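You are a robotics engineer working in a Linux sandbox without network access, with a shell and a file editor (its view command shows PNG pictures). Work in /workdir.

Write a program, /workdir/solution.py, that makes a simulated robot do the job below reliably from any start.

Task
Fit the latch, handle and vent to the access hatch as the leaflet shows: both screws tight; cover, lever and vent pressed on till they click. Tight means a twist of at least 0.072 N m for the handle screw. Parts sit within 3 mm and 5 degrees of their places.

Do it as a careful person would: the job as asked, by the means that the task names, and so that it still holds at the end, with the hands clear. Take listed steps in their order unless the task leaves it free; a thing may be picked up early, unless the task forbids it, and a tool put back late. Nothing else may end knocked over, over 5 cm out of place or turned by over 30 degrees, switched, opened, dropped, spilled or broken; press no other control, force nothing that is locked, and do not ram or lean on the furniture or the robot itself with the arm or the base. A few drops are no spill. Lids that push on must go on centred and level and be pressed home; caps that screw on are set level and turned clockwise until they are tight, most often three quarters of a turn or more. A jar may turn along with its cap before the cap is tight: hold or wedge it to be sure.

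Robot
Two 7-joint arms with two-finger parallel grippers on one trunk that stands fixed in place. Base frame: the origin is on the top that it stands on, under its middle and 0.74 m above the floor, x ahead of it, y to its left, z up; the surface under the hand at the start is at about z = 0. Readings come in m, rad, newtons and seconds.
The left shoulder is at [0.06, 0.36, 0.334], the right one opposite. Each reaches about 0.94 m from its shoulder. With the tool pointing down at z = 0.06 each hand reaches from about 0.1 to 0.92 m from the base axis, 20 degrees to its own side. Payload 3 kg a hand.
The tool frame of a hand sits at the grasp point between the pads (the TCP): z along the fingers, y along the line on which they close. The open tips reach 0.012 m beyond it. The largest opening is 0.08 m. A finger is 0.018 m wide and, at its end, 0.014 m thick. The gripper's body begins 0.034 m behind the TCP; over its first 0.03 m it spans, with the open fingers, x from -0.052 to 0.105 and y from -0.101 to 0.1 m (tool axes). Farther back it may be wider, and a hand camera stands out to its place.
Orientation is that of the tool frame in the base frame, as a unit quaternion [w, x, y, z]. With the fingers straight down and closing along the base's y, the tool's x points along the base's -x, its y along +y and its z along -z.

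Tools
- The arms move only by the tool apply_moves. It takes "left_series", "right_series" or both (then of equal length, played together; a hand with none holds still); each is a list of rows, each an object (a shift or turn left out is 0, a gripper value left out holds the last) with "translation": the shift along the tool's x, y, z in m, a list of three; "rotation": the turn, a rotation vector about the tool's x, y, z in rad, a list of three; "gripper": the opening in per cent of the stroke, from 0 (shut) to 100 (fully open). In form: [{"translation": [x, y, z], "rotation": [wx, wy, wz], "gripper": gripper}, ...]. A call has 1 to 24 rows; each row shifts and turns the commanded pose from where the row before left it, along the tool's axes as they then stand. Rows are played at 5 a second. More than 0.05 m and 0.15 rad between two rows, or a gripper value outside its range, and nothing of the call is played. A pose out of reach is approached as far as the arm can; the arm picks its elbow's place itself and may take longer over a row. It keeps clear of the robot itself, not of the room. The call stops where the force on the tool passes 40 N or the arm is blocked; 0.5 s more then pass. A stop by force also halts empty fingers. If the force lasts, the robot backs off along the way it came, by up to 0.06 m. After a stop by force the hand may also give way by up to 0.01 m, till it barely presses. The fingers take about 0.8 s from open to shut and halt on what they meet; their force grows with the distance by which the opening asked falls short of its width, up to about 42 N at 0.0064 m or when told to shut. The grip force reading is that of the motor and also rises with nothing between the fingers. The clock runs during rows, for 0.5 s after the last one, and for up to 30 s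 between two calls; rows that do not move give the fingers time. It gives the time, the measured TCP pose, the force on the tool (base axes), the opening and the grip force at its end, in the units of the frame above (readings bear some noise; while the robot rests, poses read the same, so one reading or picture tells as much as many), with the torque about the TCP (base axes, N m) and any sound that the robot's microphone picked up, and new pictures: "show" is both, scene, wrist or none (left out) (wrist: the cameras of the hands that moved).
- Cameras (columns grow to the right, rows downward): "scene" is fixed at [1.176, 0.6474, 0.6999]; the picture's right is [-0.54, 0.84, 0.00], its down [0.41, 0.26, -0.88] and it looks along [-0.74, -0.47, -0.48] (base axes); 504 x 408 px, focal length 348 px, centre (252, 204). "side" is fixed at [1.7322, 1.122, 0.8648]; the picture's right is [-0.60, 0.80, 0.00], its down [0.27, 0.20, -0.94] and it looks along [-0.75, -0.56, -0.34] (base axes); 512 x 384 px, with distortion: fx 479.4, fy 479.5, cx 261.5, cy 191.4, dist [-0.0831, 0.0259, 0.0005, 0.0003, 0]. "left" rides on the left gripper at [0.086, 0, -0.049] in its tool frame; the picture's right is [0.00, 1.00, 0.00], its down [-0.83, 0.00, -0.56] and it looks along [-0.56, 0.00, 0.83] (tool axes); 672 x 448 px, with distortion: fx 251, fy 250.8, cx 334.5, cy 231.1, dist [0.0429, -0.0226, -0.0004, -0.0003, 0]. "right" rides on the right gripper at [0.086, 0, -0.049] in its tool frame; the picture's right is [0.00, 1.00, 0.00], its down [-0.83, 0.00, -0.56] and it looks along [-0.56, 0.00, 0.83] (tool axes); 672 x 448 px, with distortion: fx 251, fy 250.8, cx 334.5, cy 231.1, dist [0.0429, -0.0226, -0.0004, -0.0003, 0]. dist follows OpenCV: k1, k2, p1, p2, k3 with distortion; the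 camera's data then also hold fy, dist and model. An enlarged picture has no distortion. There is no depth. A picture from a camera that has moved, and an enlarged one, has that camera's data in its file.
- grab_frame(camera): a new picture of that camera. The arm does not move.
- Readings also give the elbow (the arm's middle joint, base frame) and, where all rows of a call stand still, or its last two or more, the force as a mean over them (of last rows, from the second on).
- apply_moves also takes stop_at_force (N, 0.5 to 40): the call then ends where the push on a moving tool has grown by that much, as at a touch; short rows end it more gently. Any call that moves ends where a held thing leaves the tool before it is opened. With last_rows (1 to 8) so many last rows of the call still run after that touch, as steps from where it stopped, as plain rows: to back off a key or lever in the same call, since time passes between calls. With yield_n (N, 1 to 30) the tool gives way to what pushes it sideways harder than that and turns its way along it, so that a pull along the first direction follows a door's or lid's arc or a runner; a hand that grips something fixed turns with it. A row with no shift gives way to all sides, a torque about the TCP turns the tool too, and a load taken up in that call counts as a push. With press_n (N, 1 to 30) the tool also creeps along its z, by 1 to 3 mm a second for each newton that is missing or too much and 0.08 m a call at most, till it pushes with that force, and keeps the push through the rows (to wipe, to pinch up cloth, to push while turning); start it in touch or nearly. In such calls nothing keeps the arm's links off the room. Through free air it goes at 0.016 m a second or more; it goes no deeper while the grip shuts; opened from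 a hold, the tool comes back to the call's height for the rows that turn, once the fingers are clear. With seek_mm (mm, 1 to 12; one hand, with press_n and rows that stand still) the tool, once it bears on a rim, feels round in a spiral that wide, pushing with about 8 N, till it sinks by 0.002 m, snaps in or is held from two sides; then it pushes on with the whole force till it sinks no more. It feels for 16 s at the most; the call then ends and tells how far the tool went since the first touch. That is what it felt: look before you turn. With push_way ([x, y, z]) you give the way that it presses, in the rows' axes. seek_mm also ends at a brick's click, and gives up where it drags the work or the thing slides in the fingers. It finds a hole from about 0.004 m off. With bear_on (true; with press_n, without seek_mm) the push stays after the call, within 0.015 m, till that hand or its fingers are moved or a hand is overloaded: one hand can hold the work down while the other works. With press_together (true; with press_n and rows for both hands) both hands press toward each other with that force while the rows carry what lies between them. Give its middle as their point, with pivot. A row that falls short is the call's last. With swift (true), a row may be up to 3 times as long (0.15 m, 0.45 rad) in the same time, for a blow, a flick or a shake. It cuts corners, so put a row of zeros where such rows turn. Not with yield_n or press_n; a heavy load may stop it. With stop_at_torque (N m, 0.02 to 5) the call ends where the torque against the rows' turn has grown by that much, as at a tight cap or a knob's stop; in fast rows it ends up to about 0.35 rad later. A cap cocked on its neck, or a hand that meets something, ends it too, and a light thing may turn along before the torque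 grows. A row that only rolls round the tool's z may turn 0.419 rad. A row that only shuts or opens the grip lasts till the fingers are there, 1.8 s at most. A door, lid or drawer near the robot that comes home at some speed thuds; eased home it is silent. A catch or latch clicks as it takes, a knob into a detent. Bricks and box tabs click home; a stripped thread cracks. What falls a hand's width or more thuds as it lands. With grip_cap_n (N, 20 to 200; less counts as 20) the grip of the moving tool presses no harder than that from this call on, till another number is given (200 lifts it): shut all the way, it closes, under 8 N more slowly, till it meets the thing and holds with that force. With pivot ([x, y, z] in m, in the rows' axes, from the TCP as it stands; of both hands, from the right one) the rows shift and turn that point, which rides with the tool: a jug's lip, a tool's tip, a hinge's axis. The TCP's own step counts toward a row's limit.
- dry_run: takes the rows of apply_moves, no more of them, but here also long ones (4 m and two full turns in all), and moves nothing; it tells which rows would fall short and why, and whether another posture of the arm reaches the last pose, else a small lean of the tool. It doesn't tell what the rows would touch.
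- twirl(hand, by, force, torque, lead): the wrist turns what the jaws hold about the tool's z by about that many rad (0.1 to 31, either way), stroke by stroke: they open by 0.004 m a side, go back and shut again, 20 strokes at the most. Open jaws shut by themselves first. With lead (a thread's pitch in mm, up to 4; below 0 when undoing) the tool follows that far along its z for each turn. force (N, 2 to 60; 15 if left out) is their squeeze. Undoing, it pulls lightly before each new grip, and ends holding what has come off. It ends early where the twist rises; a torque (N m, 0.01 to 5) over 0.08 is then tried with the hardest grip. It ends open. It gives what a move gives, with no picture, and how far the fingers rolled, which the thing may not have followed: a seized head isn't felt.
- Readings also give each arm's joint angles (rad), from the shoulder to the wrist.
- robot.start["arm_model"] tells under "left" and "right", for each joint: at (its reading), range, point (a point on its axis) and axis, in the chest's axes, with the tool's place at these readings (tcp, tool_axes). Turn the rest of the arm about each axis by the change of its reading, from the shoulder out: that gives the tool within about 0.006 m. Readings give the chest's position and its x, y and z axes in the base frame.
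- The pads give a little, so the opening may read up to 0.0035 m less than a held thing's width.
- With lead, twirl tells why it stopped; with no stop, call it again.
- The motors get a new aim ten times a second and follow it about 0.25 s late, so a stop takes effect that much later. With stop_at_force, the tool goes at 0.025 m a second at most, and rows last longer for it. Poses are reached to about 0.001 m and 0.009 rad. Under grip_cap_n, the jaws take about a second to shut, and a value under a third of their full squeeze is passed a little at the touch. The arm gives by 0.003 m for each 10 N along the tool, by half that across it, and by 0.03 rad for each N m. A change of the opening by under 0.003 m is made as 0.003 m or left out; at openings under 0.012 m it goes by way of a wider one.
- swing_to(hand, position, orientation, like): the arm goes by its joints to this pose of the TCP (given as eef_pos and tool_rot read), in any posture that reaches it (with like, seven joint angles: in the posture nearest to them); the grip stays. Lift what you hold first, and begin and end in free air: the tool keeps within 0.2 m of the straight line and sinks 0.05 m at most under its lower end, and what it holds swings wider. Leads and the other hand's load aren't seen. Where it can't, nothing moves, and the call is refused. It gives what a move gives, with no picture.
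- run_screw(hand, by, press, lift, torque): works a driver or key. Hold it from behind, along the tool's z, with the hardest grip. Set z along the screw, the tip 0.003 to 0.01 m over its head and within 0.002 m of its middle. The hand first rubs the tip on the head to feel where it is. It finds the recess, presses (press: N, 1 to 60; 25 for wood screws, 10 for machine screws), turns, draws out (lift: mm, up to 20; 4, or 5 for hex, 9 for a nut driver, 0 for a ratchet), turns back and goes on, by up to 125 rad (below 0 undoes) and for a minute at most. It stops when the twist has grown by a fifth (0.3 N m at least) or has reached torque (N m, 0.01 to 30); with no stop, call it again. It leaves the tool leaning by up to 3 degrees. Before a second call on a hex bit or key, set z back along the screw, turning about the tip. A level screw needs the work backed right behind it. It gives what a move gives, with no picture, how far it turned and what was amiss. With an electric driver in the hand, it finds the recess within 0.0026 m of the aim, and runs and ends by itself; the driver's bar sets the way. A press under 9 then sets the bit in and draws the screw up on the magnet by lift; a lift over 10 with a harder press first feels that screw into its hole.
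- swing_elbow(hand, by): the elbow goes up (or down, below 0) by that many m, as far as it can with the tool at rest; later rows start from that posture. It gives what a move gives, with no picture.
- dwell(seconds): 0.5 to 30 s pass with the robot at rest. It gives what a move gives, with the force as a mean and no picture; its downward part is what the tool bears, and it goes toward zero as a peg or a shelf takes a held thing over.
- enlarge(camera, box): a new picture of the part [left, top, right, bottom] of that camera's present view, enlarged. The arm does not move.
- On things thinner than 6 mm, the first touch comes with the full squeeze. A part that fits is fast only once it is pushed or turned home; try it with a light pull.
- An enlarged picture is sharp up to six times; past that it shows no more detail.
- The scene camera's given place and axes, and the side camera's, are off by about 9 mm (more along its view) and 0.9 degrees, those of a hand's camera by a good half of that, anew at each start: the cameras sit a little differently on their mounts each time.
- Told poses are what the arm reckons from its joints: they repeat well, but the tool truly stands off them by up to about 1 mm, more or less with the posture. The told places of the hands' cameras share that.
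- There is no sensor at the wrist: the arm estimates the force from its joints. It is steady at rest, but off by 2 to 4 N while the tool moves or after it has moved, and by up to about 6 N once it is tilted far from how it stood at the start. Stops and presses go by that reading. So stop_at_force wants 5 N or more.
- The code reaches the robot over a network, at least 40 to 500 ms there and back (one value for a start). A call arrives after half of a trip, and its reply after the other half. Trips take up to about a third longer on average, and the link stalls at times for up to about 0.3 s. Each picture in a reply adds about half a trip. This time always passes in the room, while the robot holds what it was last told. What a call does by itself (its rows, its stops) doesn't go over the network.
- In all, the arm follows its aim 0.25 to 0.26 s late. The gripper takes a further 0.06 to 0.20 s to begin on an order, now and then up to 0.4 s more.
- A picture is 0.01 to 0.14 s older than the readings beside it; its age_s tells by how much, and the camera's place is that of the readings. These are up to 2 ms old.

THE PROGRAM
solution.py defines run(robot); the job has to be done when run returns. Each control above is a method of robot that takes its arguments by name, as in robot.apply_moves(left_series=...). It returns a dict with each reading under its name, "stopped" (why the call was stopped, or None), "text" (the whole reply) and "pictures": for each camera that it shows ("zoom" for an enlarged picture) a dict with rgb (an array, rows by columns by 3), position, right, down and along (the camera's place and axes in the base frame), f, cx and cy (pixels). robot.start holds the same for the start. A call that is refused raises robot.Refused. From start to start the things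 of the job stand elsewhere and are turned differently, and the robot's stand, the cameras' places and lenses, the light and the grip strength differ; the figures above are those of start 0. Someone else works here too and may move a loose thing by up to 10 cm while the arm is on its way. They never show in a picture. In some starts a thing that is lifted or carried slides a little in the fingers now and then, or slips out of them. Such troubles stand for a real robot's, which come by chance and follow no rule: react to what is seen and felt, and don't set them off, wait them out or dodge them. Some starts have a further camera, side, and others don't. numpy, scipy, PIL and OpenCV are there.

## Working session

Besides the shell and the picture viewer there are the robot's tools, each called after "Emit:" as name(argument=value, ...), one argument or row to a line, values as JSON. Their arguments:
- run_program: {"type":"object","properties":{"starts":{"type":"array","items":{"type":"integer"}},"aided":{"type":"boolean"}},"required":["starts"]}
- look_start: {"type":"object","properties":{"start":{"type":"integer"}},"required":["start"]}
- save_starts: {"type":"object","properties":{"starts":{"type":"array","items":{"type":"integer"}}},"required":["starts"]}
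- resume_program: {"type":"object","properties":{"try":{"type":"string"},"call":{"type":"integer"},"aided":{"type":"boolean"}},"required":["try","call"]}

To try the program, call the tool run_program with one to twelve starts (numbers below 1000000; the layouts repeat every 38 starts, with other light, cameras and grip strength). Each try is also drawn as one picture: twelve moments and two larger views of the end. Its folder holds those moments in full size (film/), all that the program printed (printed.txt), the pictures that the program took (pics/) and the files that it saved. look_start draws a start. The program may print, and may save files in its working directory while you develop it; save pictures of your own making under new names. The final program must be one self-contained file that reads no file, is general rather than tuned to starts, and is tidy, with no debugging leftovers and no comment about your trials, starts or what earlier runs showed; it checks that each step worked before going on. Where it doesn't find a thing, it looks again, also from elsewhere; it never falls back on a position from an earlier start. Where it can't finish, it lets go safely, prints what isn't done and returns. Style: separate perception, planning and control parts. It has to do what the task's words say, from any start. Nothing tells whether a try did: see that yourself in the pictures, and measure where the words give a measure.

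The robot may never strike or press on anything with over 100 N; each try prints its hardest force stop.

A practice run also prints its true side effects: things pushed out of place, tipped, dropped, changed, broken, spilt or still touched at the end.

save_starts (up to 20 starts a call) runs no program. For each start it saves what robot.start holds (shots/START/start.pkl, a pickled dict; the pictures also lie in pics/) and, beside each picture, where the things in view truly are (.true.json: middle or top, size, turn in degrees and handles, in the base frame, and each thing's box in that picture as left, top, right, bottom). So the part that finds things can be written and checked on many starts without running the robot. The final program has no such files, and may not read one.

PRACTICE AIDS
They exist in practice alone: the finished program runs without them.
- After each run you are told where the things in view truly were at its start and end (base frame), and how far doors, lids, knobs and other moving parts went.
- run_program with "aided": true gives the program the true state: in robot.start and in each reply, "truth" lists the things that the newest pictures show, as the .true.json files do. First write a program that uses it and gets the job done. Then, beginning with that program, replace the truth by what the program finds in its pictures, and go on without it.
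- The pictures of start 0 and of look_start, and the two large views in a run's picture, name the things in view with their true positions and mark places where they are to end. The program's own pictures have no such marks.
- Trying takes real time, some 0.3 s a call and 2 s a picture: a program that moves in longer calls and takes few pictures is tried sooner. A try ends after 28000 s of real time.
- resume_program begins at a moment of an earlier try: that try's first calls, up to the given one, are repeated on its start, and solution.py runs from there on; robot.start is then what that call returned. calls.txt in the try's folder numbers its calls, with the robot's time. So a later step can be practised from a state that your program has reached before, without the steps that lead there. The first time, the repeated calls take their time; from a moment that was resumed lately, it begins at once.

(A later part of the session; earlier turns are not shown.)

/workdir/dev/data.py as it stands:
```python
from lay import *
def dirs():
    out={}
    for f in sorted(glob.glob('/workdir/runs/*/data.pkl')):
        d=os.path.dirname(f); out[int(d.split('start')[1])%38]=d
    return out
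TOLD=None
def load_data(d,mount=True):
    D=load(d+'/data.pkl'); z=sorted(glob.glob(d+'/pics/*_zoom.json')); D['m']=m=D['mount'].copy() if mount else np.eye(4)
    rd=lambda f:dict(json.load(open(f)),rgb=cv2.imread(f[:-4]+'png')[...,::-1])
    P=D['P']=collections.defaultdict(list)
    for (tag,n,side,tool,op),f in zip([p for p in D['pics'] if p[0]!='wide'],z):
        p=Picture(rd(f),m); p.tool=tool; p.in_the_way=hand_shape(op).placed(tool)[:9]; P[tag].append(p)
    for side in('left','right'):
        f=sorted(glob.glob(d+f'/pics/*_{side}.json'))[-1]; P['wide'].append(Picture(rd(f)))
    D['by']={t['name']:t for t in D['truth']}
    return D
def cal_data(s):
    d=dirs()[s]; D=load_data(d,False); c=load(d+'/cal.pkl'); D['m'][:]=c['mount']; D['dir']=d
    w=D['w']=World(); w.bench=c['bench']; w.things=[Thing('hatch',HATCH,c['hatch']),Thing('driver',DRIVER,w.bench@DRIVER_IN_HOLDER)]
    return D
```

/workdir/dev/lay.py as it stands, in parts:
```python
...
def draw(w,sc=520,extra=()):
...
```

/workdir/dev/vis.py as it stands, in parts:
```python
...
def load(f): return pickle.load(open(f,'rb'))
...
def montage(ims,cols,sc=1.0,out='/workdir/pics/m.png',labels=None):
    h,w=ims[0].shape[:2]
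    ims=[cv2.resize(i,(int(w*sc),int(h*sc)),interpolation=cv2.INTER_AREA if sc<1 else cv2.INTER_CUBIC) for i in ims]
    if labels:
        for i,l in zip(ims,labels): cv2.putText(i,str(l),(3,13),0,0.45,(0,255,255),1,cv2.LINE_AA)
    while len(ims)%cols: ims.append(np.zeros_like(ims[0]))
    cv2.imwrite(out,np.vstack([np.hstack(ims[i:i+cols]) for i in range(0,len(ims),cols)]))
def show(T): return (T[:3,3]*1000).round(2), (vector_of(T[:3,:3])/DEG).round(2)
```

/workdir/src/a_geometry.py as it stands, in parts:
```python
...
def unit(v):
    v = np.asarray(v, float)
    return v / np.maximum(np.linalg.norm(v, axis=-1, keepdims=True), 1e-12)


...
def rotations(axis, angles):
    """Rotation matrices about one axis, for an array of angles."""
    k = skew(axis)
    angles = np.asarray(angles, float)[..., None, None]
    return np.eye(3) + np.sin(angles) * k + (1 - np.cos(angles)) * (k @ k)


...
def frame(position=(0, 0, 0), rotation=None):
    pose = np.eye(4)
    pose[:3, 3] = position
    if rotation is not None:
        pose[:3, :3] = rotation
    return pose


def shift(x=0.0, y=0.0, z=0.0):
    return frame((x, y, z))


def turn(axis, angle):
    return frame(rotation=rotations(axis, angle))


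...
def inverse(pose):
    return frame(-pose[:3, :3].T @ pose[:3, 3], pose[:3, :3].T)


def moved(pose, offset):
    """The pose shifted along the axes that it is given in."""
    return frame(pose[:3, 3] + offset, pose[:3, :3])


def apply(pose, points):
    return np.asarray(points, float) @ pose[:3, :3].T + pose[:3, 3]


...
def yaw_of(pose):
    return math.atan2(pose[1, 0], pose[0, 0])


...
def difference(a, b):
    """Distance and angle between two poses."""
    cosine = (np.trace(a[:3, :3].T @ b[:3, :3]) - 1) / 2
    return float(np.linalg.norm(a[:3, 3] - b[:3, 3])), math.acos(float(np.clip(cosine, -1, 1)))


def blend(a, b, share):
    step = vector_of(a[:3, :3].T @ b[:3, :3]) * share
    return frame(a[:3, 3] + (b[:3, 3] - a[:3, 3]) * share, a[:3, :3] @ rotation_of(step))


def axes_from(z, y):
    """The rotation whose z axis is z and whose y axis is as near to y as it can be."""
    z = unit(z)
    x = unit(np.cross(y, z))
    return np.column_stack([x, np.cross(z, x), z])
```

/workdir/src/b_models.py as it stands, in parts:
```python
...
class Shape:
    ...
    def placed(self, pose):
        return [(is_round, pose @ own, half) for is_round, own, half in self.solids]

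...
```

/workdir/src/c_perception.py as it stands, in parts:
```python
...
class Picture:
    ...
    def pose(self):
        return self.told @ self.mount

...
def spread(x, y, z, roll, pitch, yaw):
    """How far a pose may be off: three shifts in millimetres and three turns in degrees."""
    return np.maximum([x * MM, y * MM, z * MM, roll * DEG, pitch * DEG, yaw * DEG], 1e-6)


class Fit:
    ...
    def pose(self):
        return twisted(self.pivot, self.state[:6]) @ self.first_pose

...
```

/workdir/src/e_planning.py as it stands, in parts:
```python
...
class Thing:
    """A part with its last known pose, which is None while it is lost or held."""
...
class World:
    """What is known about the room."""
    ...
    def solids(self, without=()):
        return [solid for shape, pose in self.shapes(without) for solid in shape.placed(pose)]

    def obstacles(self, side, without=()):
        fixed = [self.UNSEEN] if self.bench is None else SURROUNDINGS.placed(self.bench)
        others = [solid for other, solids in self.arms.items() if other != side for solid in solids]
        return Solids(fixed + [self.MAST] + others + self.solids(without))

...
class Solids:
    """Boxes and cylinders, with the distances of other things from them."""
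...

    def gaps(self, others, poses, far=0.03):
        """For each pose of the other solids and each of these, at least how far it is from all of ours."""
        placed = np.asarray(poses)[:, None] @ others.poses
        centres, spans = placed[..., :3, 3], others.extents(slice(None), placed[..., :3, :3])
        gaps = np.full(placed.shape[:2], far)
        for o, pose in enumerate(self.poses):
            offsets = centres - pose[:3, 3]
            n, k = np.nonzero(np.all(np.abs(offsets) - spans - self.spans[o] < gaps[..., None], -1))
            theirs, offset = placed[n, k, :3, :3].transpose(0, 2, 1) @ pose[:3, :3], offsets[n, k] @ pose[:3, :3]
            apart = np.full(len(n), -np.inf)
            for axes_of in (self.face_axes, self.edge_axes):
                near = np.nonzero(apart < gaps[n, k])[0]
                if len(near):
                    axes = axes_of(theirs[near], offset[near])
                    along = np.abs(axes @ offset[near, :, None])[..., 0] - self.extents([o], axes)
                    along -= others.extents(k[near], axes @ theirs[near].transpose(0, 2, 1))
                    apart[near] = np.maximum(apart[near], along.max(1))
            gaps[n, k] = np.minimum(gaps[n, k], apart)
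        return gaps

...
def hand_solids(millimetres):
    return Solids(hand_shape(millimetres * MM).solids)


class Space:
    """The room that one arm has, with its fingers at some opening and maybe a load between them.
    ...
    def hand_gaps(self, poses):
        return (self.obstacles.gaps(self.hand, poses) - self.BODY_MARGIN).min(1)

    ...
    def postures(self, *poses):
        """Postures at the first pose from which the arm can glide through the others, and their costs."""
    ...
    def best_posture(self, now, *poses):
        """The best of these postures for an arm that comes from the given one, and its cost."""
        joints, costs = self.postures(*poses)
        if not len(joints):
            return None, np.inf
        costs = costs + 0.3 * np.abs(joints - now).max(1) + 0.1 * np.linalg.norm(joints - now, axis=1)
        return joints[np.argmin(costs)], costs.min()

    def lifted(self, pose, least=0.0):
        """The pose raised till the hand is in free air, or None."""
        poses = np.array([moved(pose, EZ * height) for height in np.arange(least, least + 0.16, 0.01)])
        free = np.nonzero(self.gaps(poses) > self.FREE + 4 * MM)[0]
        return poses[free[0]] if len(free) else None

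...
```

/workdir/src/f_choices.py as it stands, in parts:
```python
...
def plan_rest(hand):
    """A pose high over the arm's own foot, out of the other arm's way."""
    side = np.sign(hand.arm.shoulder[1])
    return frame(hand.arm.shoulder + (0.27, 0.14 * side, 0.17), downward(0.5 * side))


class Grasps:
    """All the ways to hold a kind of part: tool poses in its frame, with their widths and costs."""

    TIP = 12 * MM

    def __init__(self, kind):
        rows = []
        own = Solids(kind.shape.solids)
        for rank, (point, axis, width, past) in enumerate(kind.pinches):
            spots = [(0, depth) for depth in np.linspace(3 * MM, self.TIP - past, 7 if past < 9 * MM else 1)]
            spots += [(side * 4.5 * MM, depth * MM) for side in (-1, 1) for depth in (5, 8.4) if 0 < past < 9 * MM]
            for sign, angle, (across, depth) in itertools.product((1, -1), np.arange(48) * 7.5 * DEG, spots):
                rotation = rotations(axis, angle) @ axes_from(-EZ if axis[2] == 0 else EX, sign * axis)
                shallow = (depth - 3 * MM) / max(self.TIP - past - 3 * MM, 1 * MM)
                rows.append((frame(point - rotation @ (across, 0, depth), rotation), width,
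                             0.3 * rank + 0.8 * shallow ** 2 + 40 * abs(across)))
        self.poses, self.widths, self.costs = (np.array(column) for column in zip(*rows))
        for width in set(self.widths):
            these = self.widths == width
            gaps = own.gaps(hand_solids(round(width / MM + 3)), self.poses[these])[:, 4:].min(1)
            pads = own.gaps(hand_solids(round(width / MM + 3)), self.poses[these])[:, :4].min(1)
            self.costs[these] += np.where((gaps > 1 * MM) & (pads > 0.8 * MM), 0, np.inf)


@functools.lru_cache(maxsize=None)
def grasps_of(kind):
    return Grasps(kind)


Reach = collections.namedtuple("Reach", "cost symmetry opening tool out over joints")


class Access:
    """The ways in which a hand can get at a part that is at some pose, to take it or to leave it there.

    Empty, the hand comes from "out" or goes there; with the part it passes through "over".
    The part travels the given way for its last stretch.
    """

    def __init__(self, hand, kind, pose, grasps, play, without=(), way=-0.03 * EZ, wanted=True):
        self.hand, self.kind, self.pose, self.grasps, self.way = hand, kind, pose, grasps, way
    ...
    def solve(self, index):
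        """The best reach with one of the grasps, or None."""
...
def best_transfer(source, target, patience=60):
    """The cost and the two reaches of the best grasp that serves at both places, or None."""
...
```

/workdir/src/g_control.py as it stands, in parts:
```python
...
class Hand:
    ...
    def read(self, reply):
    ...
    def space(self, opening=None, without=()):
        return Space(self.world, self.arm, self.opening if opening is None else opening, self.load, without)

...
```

```bash
cd /workdir/dev; cat > t20.py <<'E'
from data import *
for s in(0,6,8,16,12,34,28,1):
    D=cal_data(s); P=D['P']; w=D['w']; h=w.things[0]; F=load(D['dir']+'/found.pkl')
    f=Fit(P['tile']+P['recess'],HATCH.shape,h.pose,spread(5,5,4,.5,.5,2),2*MM,w.solids([h]),mount_spread=MOUNT_SPREAD); C=np.sqrt(np.diag(np.linalg.inv(f.information)))
    print(s,'z %.2f +- %.2f'%(f.pose[2,3]*1000,C[2]*1000),(f.state[3:5]/DEG).round(2),show(f.mount_change)[0],*[((apply(F[n],globals()[n.upper()].middle)-D['by'][NAMES[n]]['centre'])*1000).round(1) for n in('vent','plate','latch','lever')])
E
python3 t20.py
```

```text
0 z 0.10 +- 1.06 [ 0.06 -0.05] [ 0.03  0.18 -0.12] [ 0.3  0.  -0.7] [-0.4  0.3 -0.1] [-0.5  0.6  0.2] [-0.2  0.4 -0.7]
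6 z 0.43 +- 1.18 [-0.08 -0.17] [ 0.09  0.23 -0.35] [-1.7  0.3 -0.8] [-2.1  0.6  0.1] [-1.7  0.6  0.1] [-1.7 -0.1  0.3]
8 z -0.24 +- 1.06 [-0.12 -0.11] [ 0.01 -0.22  0.32] [ 1.9 -3.1 -0.7] [ 0.7 -3.5 -0.2] [ 2.  -2.5  0.2] [ 1.3 -1.7 -0.3]
16 z -0.09 +- 1.24 [-0.1  -0.18] [ 0.2  -0.19  0.08] [-1.2  0.5 -0.8] [-1.1  0.4  0.2] [-0.9 -0.   0.3] [-1.2 -0.1 -0.4]
12 z -1.30 +- 0.93 [ 0.02 -0.03] [-0.06 -0.62  1.12] [-0.   0.4 -0.8] [ 0.6 -0.4  0. ] [0.4 0.2 0.2] [ 0.3 -0.1 -0.3]
34 z -0.48 +- 1.09 [-0.2   0.04] [-0.08 -0.35  0.5 ] [ 0.7 -1.6 -0.6] [ 0.8 -1.6  0.2] [ 0.4 -0.8  0.3] [-0.3 -0.5 -2.6]
28 z 0.28 +- 1.05 [ 0.07 -0.01] [ 0.01  0.35 -0.29] [ 0.7  0.4 -0.7] [0.9 0.4 0. ] [0.6 0.2 0.4] [ 0.1  1.7 -0.6]
1 z -0.03 +- 1.02 [ 0.06 -0.03] [-0.04  0.07 -0.01] [ 1.5  1.5 -0.6] [1.6 1.2 0.1] [1.4 1.1 0.2] [1.7 0.6 0.2]
```

```bash
cd /workdir
cd dev; cat >> data.py <<'E'
def set_hand(h,P):
    q=h.space().best_posture(h.joints,P)[0]; x,y,z,ww=Rotation.from_matrix(P[:3,:3]).as_quat(); k=h.side
    h.read({k+'_tool_rot':[ww,x,y,z],k+'_eef_pos':P[:3,3],k+'_joint angles':q,k+'_finger_gap':.08,k+'_wrist_force':[0,0,0]})
def full_world(s,side=None):
    d=dirs()[s]; c=load(d+'/cal.pkl'); F=load(d+'/found.pkl')
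    class R: start=load(f'/workdir/shots/{s}/start.pkl')
    w=World(); H={k:Hand(R,k,w) for k in('left','right')}; w.bench=c['bench']
    T=dict(hatch=Thing('hatch',HATCH,c['hatch']),driver=Thing('driver',DRIVER,w.bench@DRIVER_IN_HOLDER),spindle=Thing('spindle',SPINDLE,w.bench@SPINDLE_IN_HOLDER))
    for n,p in F.items(): T[n]=Thing(n,globals()[n.upper().rstrip('01')],p)
    w.things=list(T.values()); main=side or('left' if abs(yaw_of(w.bench))<.3 else 'right'); o=H['right' if main=='left' else 'left']
    set_hand(o,plan_rest(o)); return w,H[main],T
E
cat > t21.py <<'E'
from data import *
ims=[]
for s in [int(a) for a in sys.argv[1:]] or range(38):
    w,L,T=full_world(s); h=T['hatch'].pose; A=h@SPINDLE_AXIS; out=[]; t0=time.time()
    seats=dict(latch=h@shift(-.062,.0377+.027,.0235),spindle=A@shift(z=.054),cassette=A@shift(z=.0545),plate=A@shift(z=.0535),screw0=A@shift(-.0195,0,.075),screw1=A@shift(.0195,0,.075),cover=A@shift(z=.056),lever=A@shift(z=.071)@turn(EZ,-np.pi/2),vent=h@VENT_AXIS@shift(z=.045))
    for n,seat in seats.items():
        t=T[n]; g=grasps_of(t.kind); way=-h[:3,1]*.058 if n=='latch' else -.03*EZ
        a=Access(L,t.kind,t.pose,g,.008,[t]); b=Access(L,t.kind,seat,g,.005,[t],way=way); r=best_transfer(a,b)
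        if r is None:
            any_=lambda x:any(x.solve(i) for i in np.argsort(x.costs.min(1))[:min(25,np.isfinite(x.costs.min(1)).sum())])
            out.append(n+':'+('S' if not any_(a) else '')+('T' if not any_(b) else ''))
        t.pose=seat if n!='latch' else seat@shift(y=-.027)
        if n[:5]=='screw': t.pose=None
        if n=='cassette': t.pose=None
    print(s,*out,'%.0f'%(time.time()-t0),flush=True)
E
export OMP_NUM_THREADS=1; (python3 t21.py $(seq 0 18) > o1 & python3 t21.py $(seq 19 37) > o2; wait); cat o1 o2
cat > t8.py <<'E'
from data import *
ims=[draw(full_world(s)[0]) for s in range(38)]
montage(ims,5,0.98,labels=list(range(38)))
E
python3 t8.py
```

```text
0 screw0: screw1:S lever:S 14
1 latch:S screw1:S lever: 12
2 latch:T screw1: lever:S 12
3 latch:T plate: screw0: screw1: lever: 14
4 screw0:S screw1:S lever: 11
5 screw0: screw1:S lever: 10
6 screw0: screw1: lever: 16
7 cassette:S screw0: screw1:S lever: 11
8 screw0: screw1:S lever: 15
9 screw0: screw1: 12
10 screw0: screw1:S lever: 12
11 screw0:S screw1:S lever: 13
12 screw0:S screw1: 12
13 screw0:S screw1: lever: 12
14 screw0: screw1: lever:S 13
15 latch:T plate:S screw0: screw1: lever:S 11
16 latch:S screw0:S screw1: lever:S 18
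17 screw0: screw1:S lever: 11
18 screw0:S screw1:S lever: 13
19 screw0: screw1: lever: 15
20 plate:S screw0:S screw1: lever: vent:T 10
21 lever: 14
22 plate:S screw0:S screw1: lever:S 13
23 latch:T screw0:S screw1: lever:S 12
24 screw0:S screw1:S lever:S vent:S 8
25 screw0:S screw1: lever: 12
26 screw0: screw1:S lever: 13
27 plate:S screw0: screw1:S 15
28 screw0: screw1:S lever: 15
29 screw0:S 13
30 screw1: lever: 13
31 screw1: lever:S 13
32 screw0:S screw1: lever: 13
33 screw0: screw1:S lever: 13
34 screw1: lever: 14
35 screw0: screw1:S lever:S 11
36 screw0: screw1:S 12
37 cassette:S screw0: lever: 12
```

View /workdir/pics/m.png

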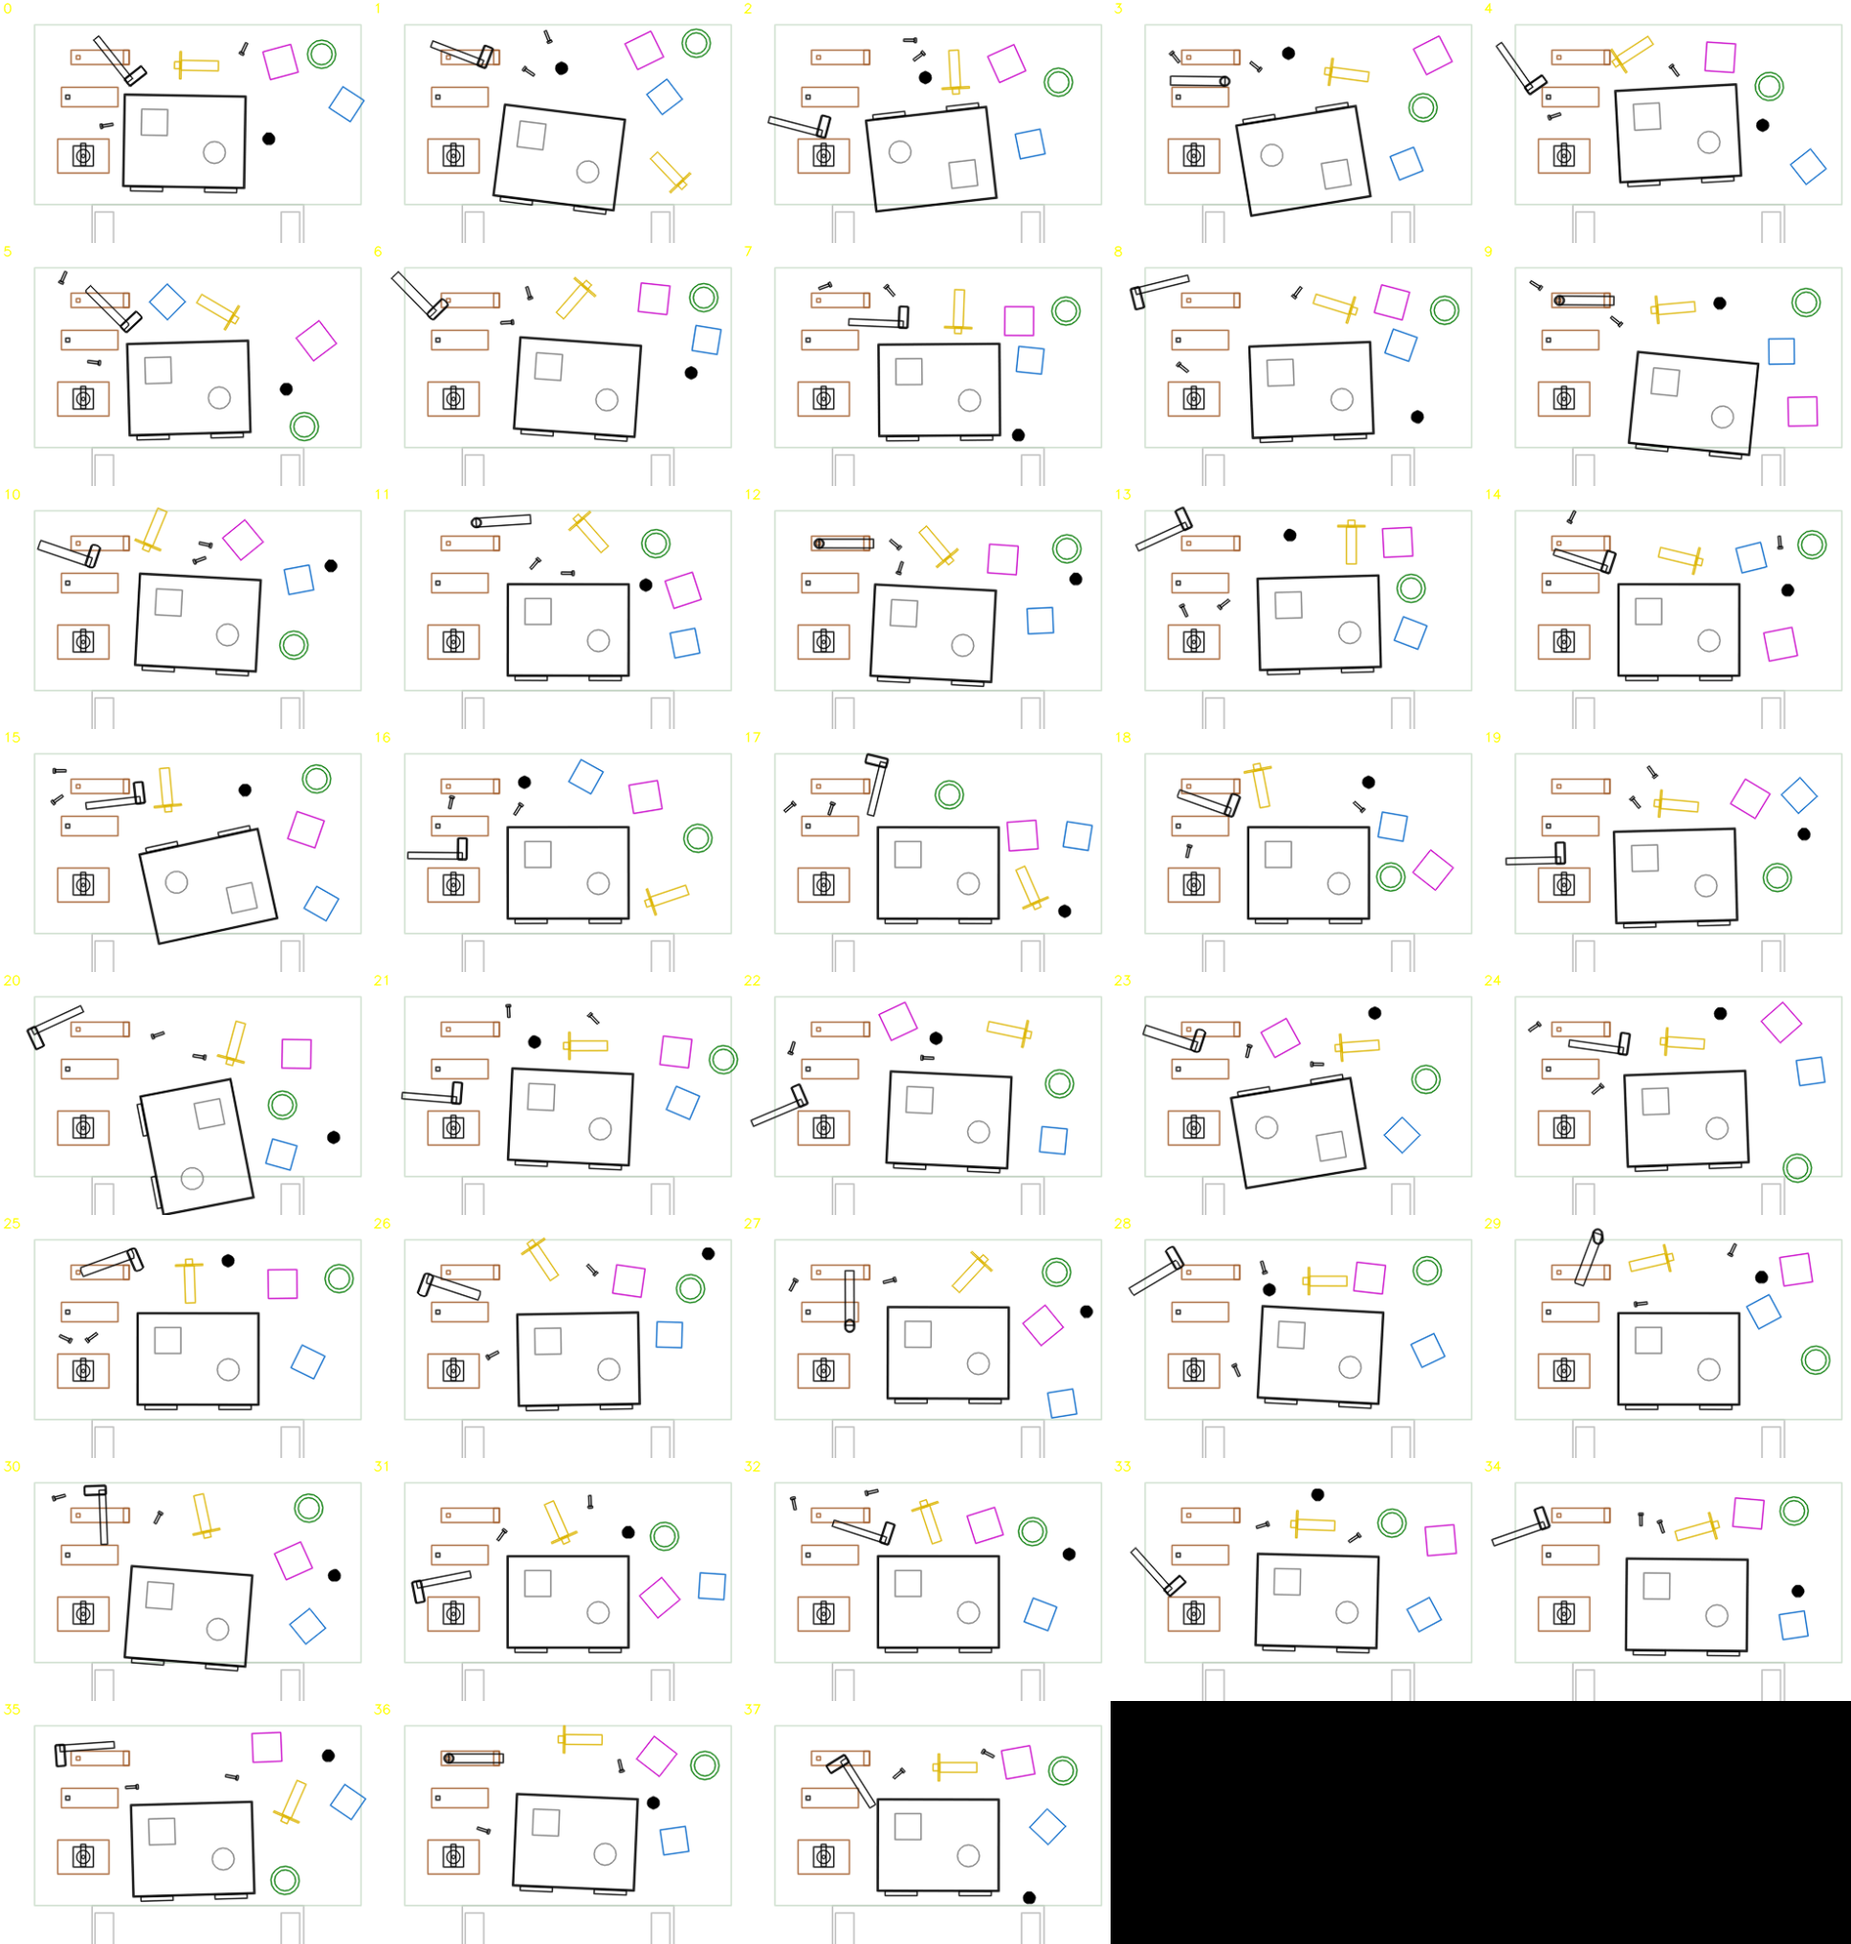

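```bash
cd /workdir; python3 - <<'E'
p='/workdir/src/f_choices.py'; s=open(p).read()
i=s.index('class Grasps:')
s=s[:i]+'''class Grasps:
    """Ways to hold a part: tool poses in its frame, the points pinched, the widths there and costs."""

    TIP = 12 * MM

    def __init__(self, rows):
        self.poses, self.points, self.widths, self.costs = (np.array(column) for column in zip(*rows))


@functools.lru_cache(maxsize=None)
def grasps_of(kind):
    """All the ways to hold a kind of part in which only the pads touch it."""
    rows, own = [], Solids(kind.shape.solids)
    for rank, (point, axis, width, past) in enumerate(kind.pinches):
        spots = [(0, depth) for depth in np.linspace(3 * MM, Grasps.TIP - past, 7 if past < 9 * MM else 1)]
        spots += [(side * 4.5 * MM, depth * MM) for side in (-1, 1) for depth in (5, 8.4) if 0 < past < 9 * MM]
        poses, costs = [], []
        for sign, angle, (across, depth) in itertools.product((1, -1), np.arange(48) * 7.5 * DEG, spots):
            rotation = rotations(axis, angle) @ axes_from(-EZ if axis[2] == 0 else EX, sign * axis)
            shallow = (depth - 3 * MM) / max(Grasps.TIP - past - 3 * MM, 1 * MM)
            poses.append(frame(point - rotation @ (across, 0, depth), rotation))
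            costs.append(0.3 * rank + 0.8 * shallow ** 2 + 40 * abs(across))
        gaps = own.gaps(hand_solids(round(width / MM + 3)), poses)
        clear = (gaps[:, 4:].min(1) > 1 * MM) & (gaps[:, :4].min(1) > 0.8 * MM)
        rows += [(poses[i], point, width, costs[i]) for i in np.nonzero(clear)[0]]
    return Grasps(rows)


Reach = collections.namedtuple("Reach", "cost grasp held opening tool out over")


class Access:
    """The ways in which a hand can get at a part that is at some pose, to take it or to leave it there.

    Empty, the hand comes from "out" or goes there; with the part it passes through "over".
    The part travels the given way for its last stretch. With a nudge, a turn about the vertical
    and a shift toward one finger, the hand stands off by so much and the closing fingers move the part.
    """

    def __init__(self, hand, kind, pose, play, without=(), way=-0.03 * EZ, grasps=None, wanted=True, nudge=(0, 0)):
        self.hand, self.kind, self.pose, self.way, self.without = hand, kind, pose, way, without
        self.grasps = grasps = grasps or grasps_of(kind)
        self.part, self.solved, self.is_nudged = Solids(kind.shape.placed(pose)), {}, any(nudge)
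        copies = pose @ np.array(kind.symmetries)
        upward = np.einsum("ci,gij->gcj", copies[:, 2, :3], grasps.poses[:, :3, :3])
        lean, roll = np.arccos(-upward[..., 2].clip(-1, 1)), np.arcsin(np.abs(upward[..., 1]).clip(0, 1))
        possible = (lean < 62 * DEG) & (roll < (8 if kind.is_round else 40) * DEG) & np.reshape(wanted, (-1, 1))
        self.grasp, self.copy = np.nonzero(possible)
        self.costs = 0.6 * (lean[possible] / (30 * DEG)) ** 2 + 2 * roll[possible]
        self.tools = copies[self.copy] @ grasps.poses[self.grasp]
        room = play + 2 * abs(nudge[1]) + min(2 * kind.radius, 0.06) * math.sin(abs(nudge[0]))
        self.openings = np.minimum(grasps.widths[self.grasp] + room, hand.FULL_OPENING)
        if self.is_nudged:
            points = np.einsum("nij,nj->ni", copies[self.copy, :3, :3], grasps.points[self.grasp]) + copies[self.copy, :3, 3]
            self.tools[:, :3, 3] -= points
            self.tools = turn(EZ, nudge[0]) @ self.tools
            self.tools[:, :3, 3] += points + unit(self.tools[:, :3, 1] * (1, 1, 0)) * nudge[1]
        self.obstacles = hand.world.obstacles(hand.side, without)
        for opening in set(self.openings):
            these = np.nonzero(self.openings == opening)[0]
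            self.costs[these] += self.tightness(opening, self.tools[these])
        self.priors = np.full(len(grasps.costs), np.inf)
        np.minimum.at(self.priors, self.grasp, self.costs)

    def tightness(self, opening, tools):
        fingers = hand_solids(round(opening / MM))
        gaps = self.obstacles.gaps(fingers, tools, 8 * MM, 0.0) - Space.BODY_MARGIN
        tips, body = gaps[:, :4].min(1), gaps[:, 4:].min(1)
        free = (tips > 0.5 * MM) & (body > 0)
        if self.is_nudged and free.any():
            free[free] = self.part.gaps(fingers, tools[free], 2 * MM).min(1) > 1.5 * MM
        return np.where(free, 0.4 * np.maximum(1 - tips / (2 * MM), 0) + 0.5 * np.maximum(1 - body / (6 * MM), 0), np.inf)

    def way_out(self, space, tool):
        """The poses by which the empty hand gets clear: straight up, or first back along the fingers."""
        for back in (0, 0.025, 0.045, 0.08):
            turning = tool @ shift(z=-back)
            poses = [blend(tool, turning, share) for share in np.linspace(0, 1, 7)[1:-1]]
            poses += [moved(turning, EZ * height) for height in np.arange(0, 0.25, 0.01)]
            gaps = np.minimum(space.hand_gaps(poses), self.part.gaps(space.hand, poses).min(1))
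            free = np.nonzero(gaps[8:] > Space.FREE + 4 * MM)[0]
            if len(free) and gaps[:8 + free[0]].min() > 0:
                return [turning, poses[8 + free[0]]] if back else [poses[8 + free[0]]]
        return None

    def way_over(self, space, tool):
        """The poses by which the hand gets clear with the part. It may brush what the part lay against."""
        start = moved(tool, -self.way)
        upright = self.way[2] < 0
        for back in (0, 0.025, 0.045, 0.08) if upright else (0,):
            lifted = tool if back else start
            turning = moved(lifted, EZ * 3 * MM) @ shift(z=-back) if back else start
            over = space.lifted(turning)
            if over is not None:
                poses = [blend(a, b, share) for a, b in ((tool, turning), (turning, over)) for share in np.arange(1, 9) / 8]
                brushing = self.obstacles.gaps(space.carried, [tool, *poses]).min(1)
                if space.hand_gaps(poses).min() > -0.5 * MM and brushing.min() > min(brushing[0], 0) - 2 * MM:
                    return [turning, over]
        return None

    def reach(self, row):
        hand, index, tool = self.hand, self.grasp[row], self.tools[row]
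        empty = Space(hand.world, hand.arm, self.openings[row], None, self.without)
        held = inverse(self.grasps.poses[index]) @ inverse(self.kind.symmetries[self.copy[row]])
        loaded = Space(hand.world, hand.arm, self.grasps.widths[index], (self.kind, held), self.without)
        if not len(empty.postures(tool)[0]) or self.is_nudged and loaded.gaps([tool])[0] < -1.5 * MM:
            return None
        out = self.way_out(empty, tool)
        over = out and self.way_over(loaded, tool)
        if not over:
            return None
        cost = self.costs[row] + empty.best_posture(hand.joints, *out[::-1], tool, *over)[1]
        return Reach(cost, index, held, self.openings[row], tool, out, over) if cost < np.inf else None

    def solve(self, index):
        """The best reach with one of the grasps, or None."""
        if index not in self.solved:
            rows, best = np.nonzero((self.grasp == index) & (self.costs < np.inf))[0], None
            priors = self.costs[rows] + [0.3 * difference(self.tools[row], self.hand.pose)[1] for row in rows]
            for prior, row in sorted(zip(priors, rows)):
                if best is not None and prior >= best.cost:
                    break
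                reach = self.reach(row)
                best = reach if best is None or reach and reach.cost < best.cost else best
            self.solved[index] = best
        return self.solved[index]


def best_transfer(*accesses, patience=40):
    """The cost and the reaches of the best grasp that serves at all the places, or None."""
    grasps = accesses[0].grasps
    priors = grasps.costs + sum(access.priors for access in accesses)
    best, found = None, 0
    for _ in range(patience):
        index = np.argmin(priors)
        if priors[index] == np.inf or best is not None and (priors[index] > best[0] - 0.5 or found > 5):
            break
        reaches = list(itertools.takewhile(bool, (access.solve(index) for access in accesses)))
        alike = np.einsum("gij,ij->g", grasps.poses[:, :3, :3], grasps.poses[index, :3, :3]) > 2.9
        priors[alike] += 0.05 if len(reaches) == len(accesses) else 0.4
        priors[index] = np.inf
        if len(reaches) == len(accesses):
            found += 1
            cost = grasps.costs[index] + sum(reach.cost for reach in reaches)
            best = (cost, *reaches) if best is None or cost < best[0] else best
    return best


def nudges(kind, pose):
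    """The nudges that the part will follow, the smallest first."""
    turns = {SCREW: 45, LEVER: 15}.get(kind, 0 if kind.is_round else 30)
    pairs = itertools.product(np.arange(-turns, turns + 1, 15) * DEG, np.array([-30, -20, -10, 0, 10, 20, 30]) * MM)
    return sorted(pairs, key=lambda nudge: abs(nudge[0]) + 25 * abs(nudge[1]))
'''
open(p,'w').write(s)
p='/workdir/src/e_planning.py'; s=open(p).read()
s=s.replace('''    def gaps(self, others, poses, far=0.03):
        """For each pose of the other solids and each of these, at least how far it is from all of ours."""''','''    def gaps(self, others, poses, far=0.03, enough=-np.inf):
        """For each pose of the other solids and each of these, at least how far it is from all of ours.

        A pose is not looked at further once one of its gaps is found to be under enough.
        """''')
s=s.replace('''            n, k = np.nonzero(np.all(np.abs(offsets) - spans - self.spans[o] < gaps[..., None], -1))
''','''            n, k = np.nonzero(np.all(np.abs(offsets) - spans - self.spans[o] < gaps[..., None], -1)
                              & (gaps.min(1, keepdims=True) >= enough))
            if not len(n):
                continue
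''')
s=s.replace("np.arange(least, least + 0.16, 0.01)","np.arange(least, least + 0.24, 0.01)")
open(p,'w').write(s)
E
cd dev; cat > t21.py <<'E'
from data import *
ims=[]
for s in [int(a) for a in sys.argv[1:]] or range(38):
    w,L,T=full_world(s); h=T['hatch'].pose; A=h@SPINDLE_AXIS; out=[]; t0=time.time()
    seats=dict(latch=h@shift(-.062,.0377+.027,.0235),spindle=A@shift(z=.054),cassette=A@shift(z=.0545),plate=A@shift(z=.0535),screw0=A@shift(-.0195,0,.075),screw1=A@shift(.0195,0,.075),cover=A@shift(z=.056),lever=A@shift(z=.071)@turn(EZ,-np.pi/2),vent=h@VENT_AXIS@shift(z=.045))
    for n,seat in seats.items():
        t=T[n]
        for nudge,play in itertools.product(nudges(t.kind,t.pose),(.008,.004)):
            if any(nudge) and play<.008: continue
            r=best_transfer(Access(L,t.kind,t.pose,play,[t],nudge=nudge),patience=12)
            if r: break
        if not r: out.append(n+':NONE')
        elif any(nudge) or play<.008: out.append(f'{n}:{nudge[0]/DEG:.0f},{nudge[1]/MM:.0f},l{np.arccos(-r[1].tool[2,2])/DEG:.0f}')
        t.pose=seat if n!='latch' else seat@shift(y=-.027)
        if n[:5]=='screw': t.pose=None
        if n=='cassette': t.pose=None
    print(s,*out,'%.0f'%(time.time()-t0),flush=True)
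E
export OMP_NUM_THREADS=1; (python3 t21.py $(seq 0 18) > o1 & python3 t21.py $(seq 19 37) > o2; wait); cat o1 o2
```

```text
0 screw1:NONE lever:NONE 28
1 latch:0,-10,l23 screw1:-15,0,l5 5
2 lever:NONE 4
3 spindle:NONE 19
4 screw0:NONE screw1:-15,0,l28 29
5 screw1:NONE 28
6 5
7 cassette:NONE screw1:45,-30,l9 31
8 cassette:0,-10,l7 screw1:0,0,l28 7
9 4
10 screw1:45,0,l39 16
11 screw0:NONE screw1:15,0,l36 29
12 screw0:15,0,l10 6
13 screw0:NONE 27
14 cover:15,0,l8 lever:15,0,l6 5
15 plate:-30,0,l15 screw0:0,-10,l24 lever:NONE 7
16 latch:15,0,l15 screw0:30,0,l5 lever:0,-20,l22 13
17 4
18 screw0:15,0,l13 screw1:15,0,l6 9
19 7
20 plate:-15,0,l38 screw0:15,0,l5 6
21 spindle:NONE 20
22 plate:15,0,l7 screw0:-30,0,l24 lever:-15,0,l15 11
23 screw0:NONE lever:15,0,l27 28
24 screw0:NONE screw1:0,-10,l6 lever:NONE vent:NONE 30
25 screw0:30,-30,l32 22
26 screw1:-30,20,l1 18
27 plate:0,-10,l0 screw1:0,-10,l2 7
28 screw1:NONE 28
29 screw0:NONE 28
30 5
31 lever:NONE 4
32 screw0:30,-10,l1 15
33 screw1:0,0,l9 lever:-15,0,l9 5
34 4
35 screw1:-45,0,l24 lever:NONE 16
36 screw1:NONE 26
37 cassette:NONE 10
```

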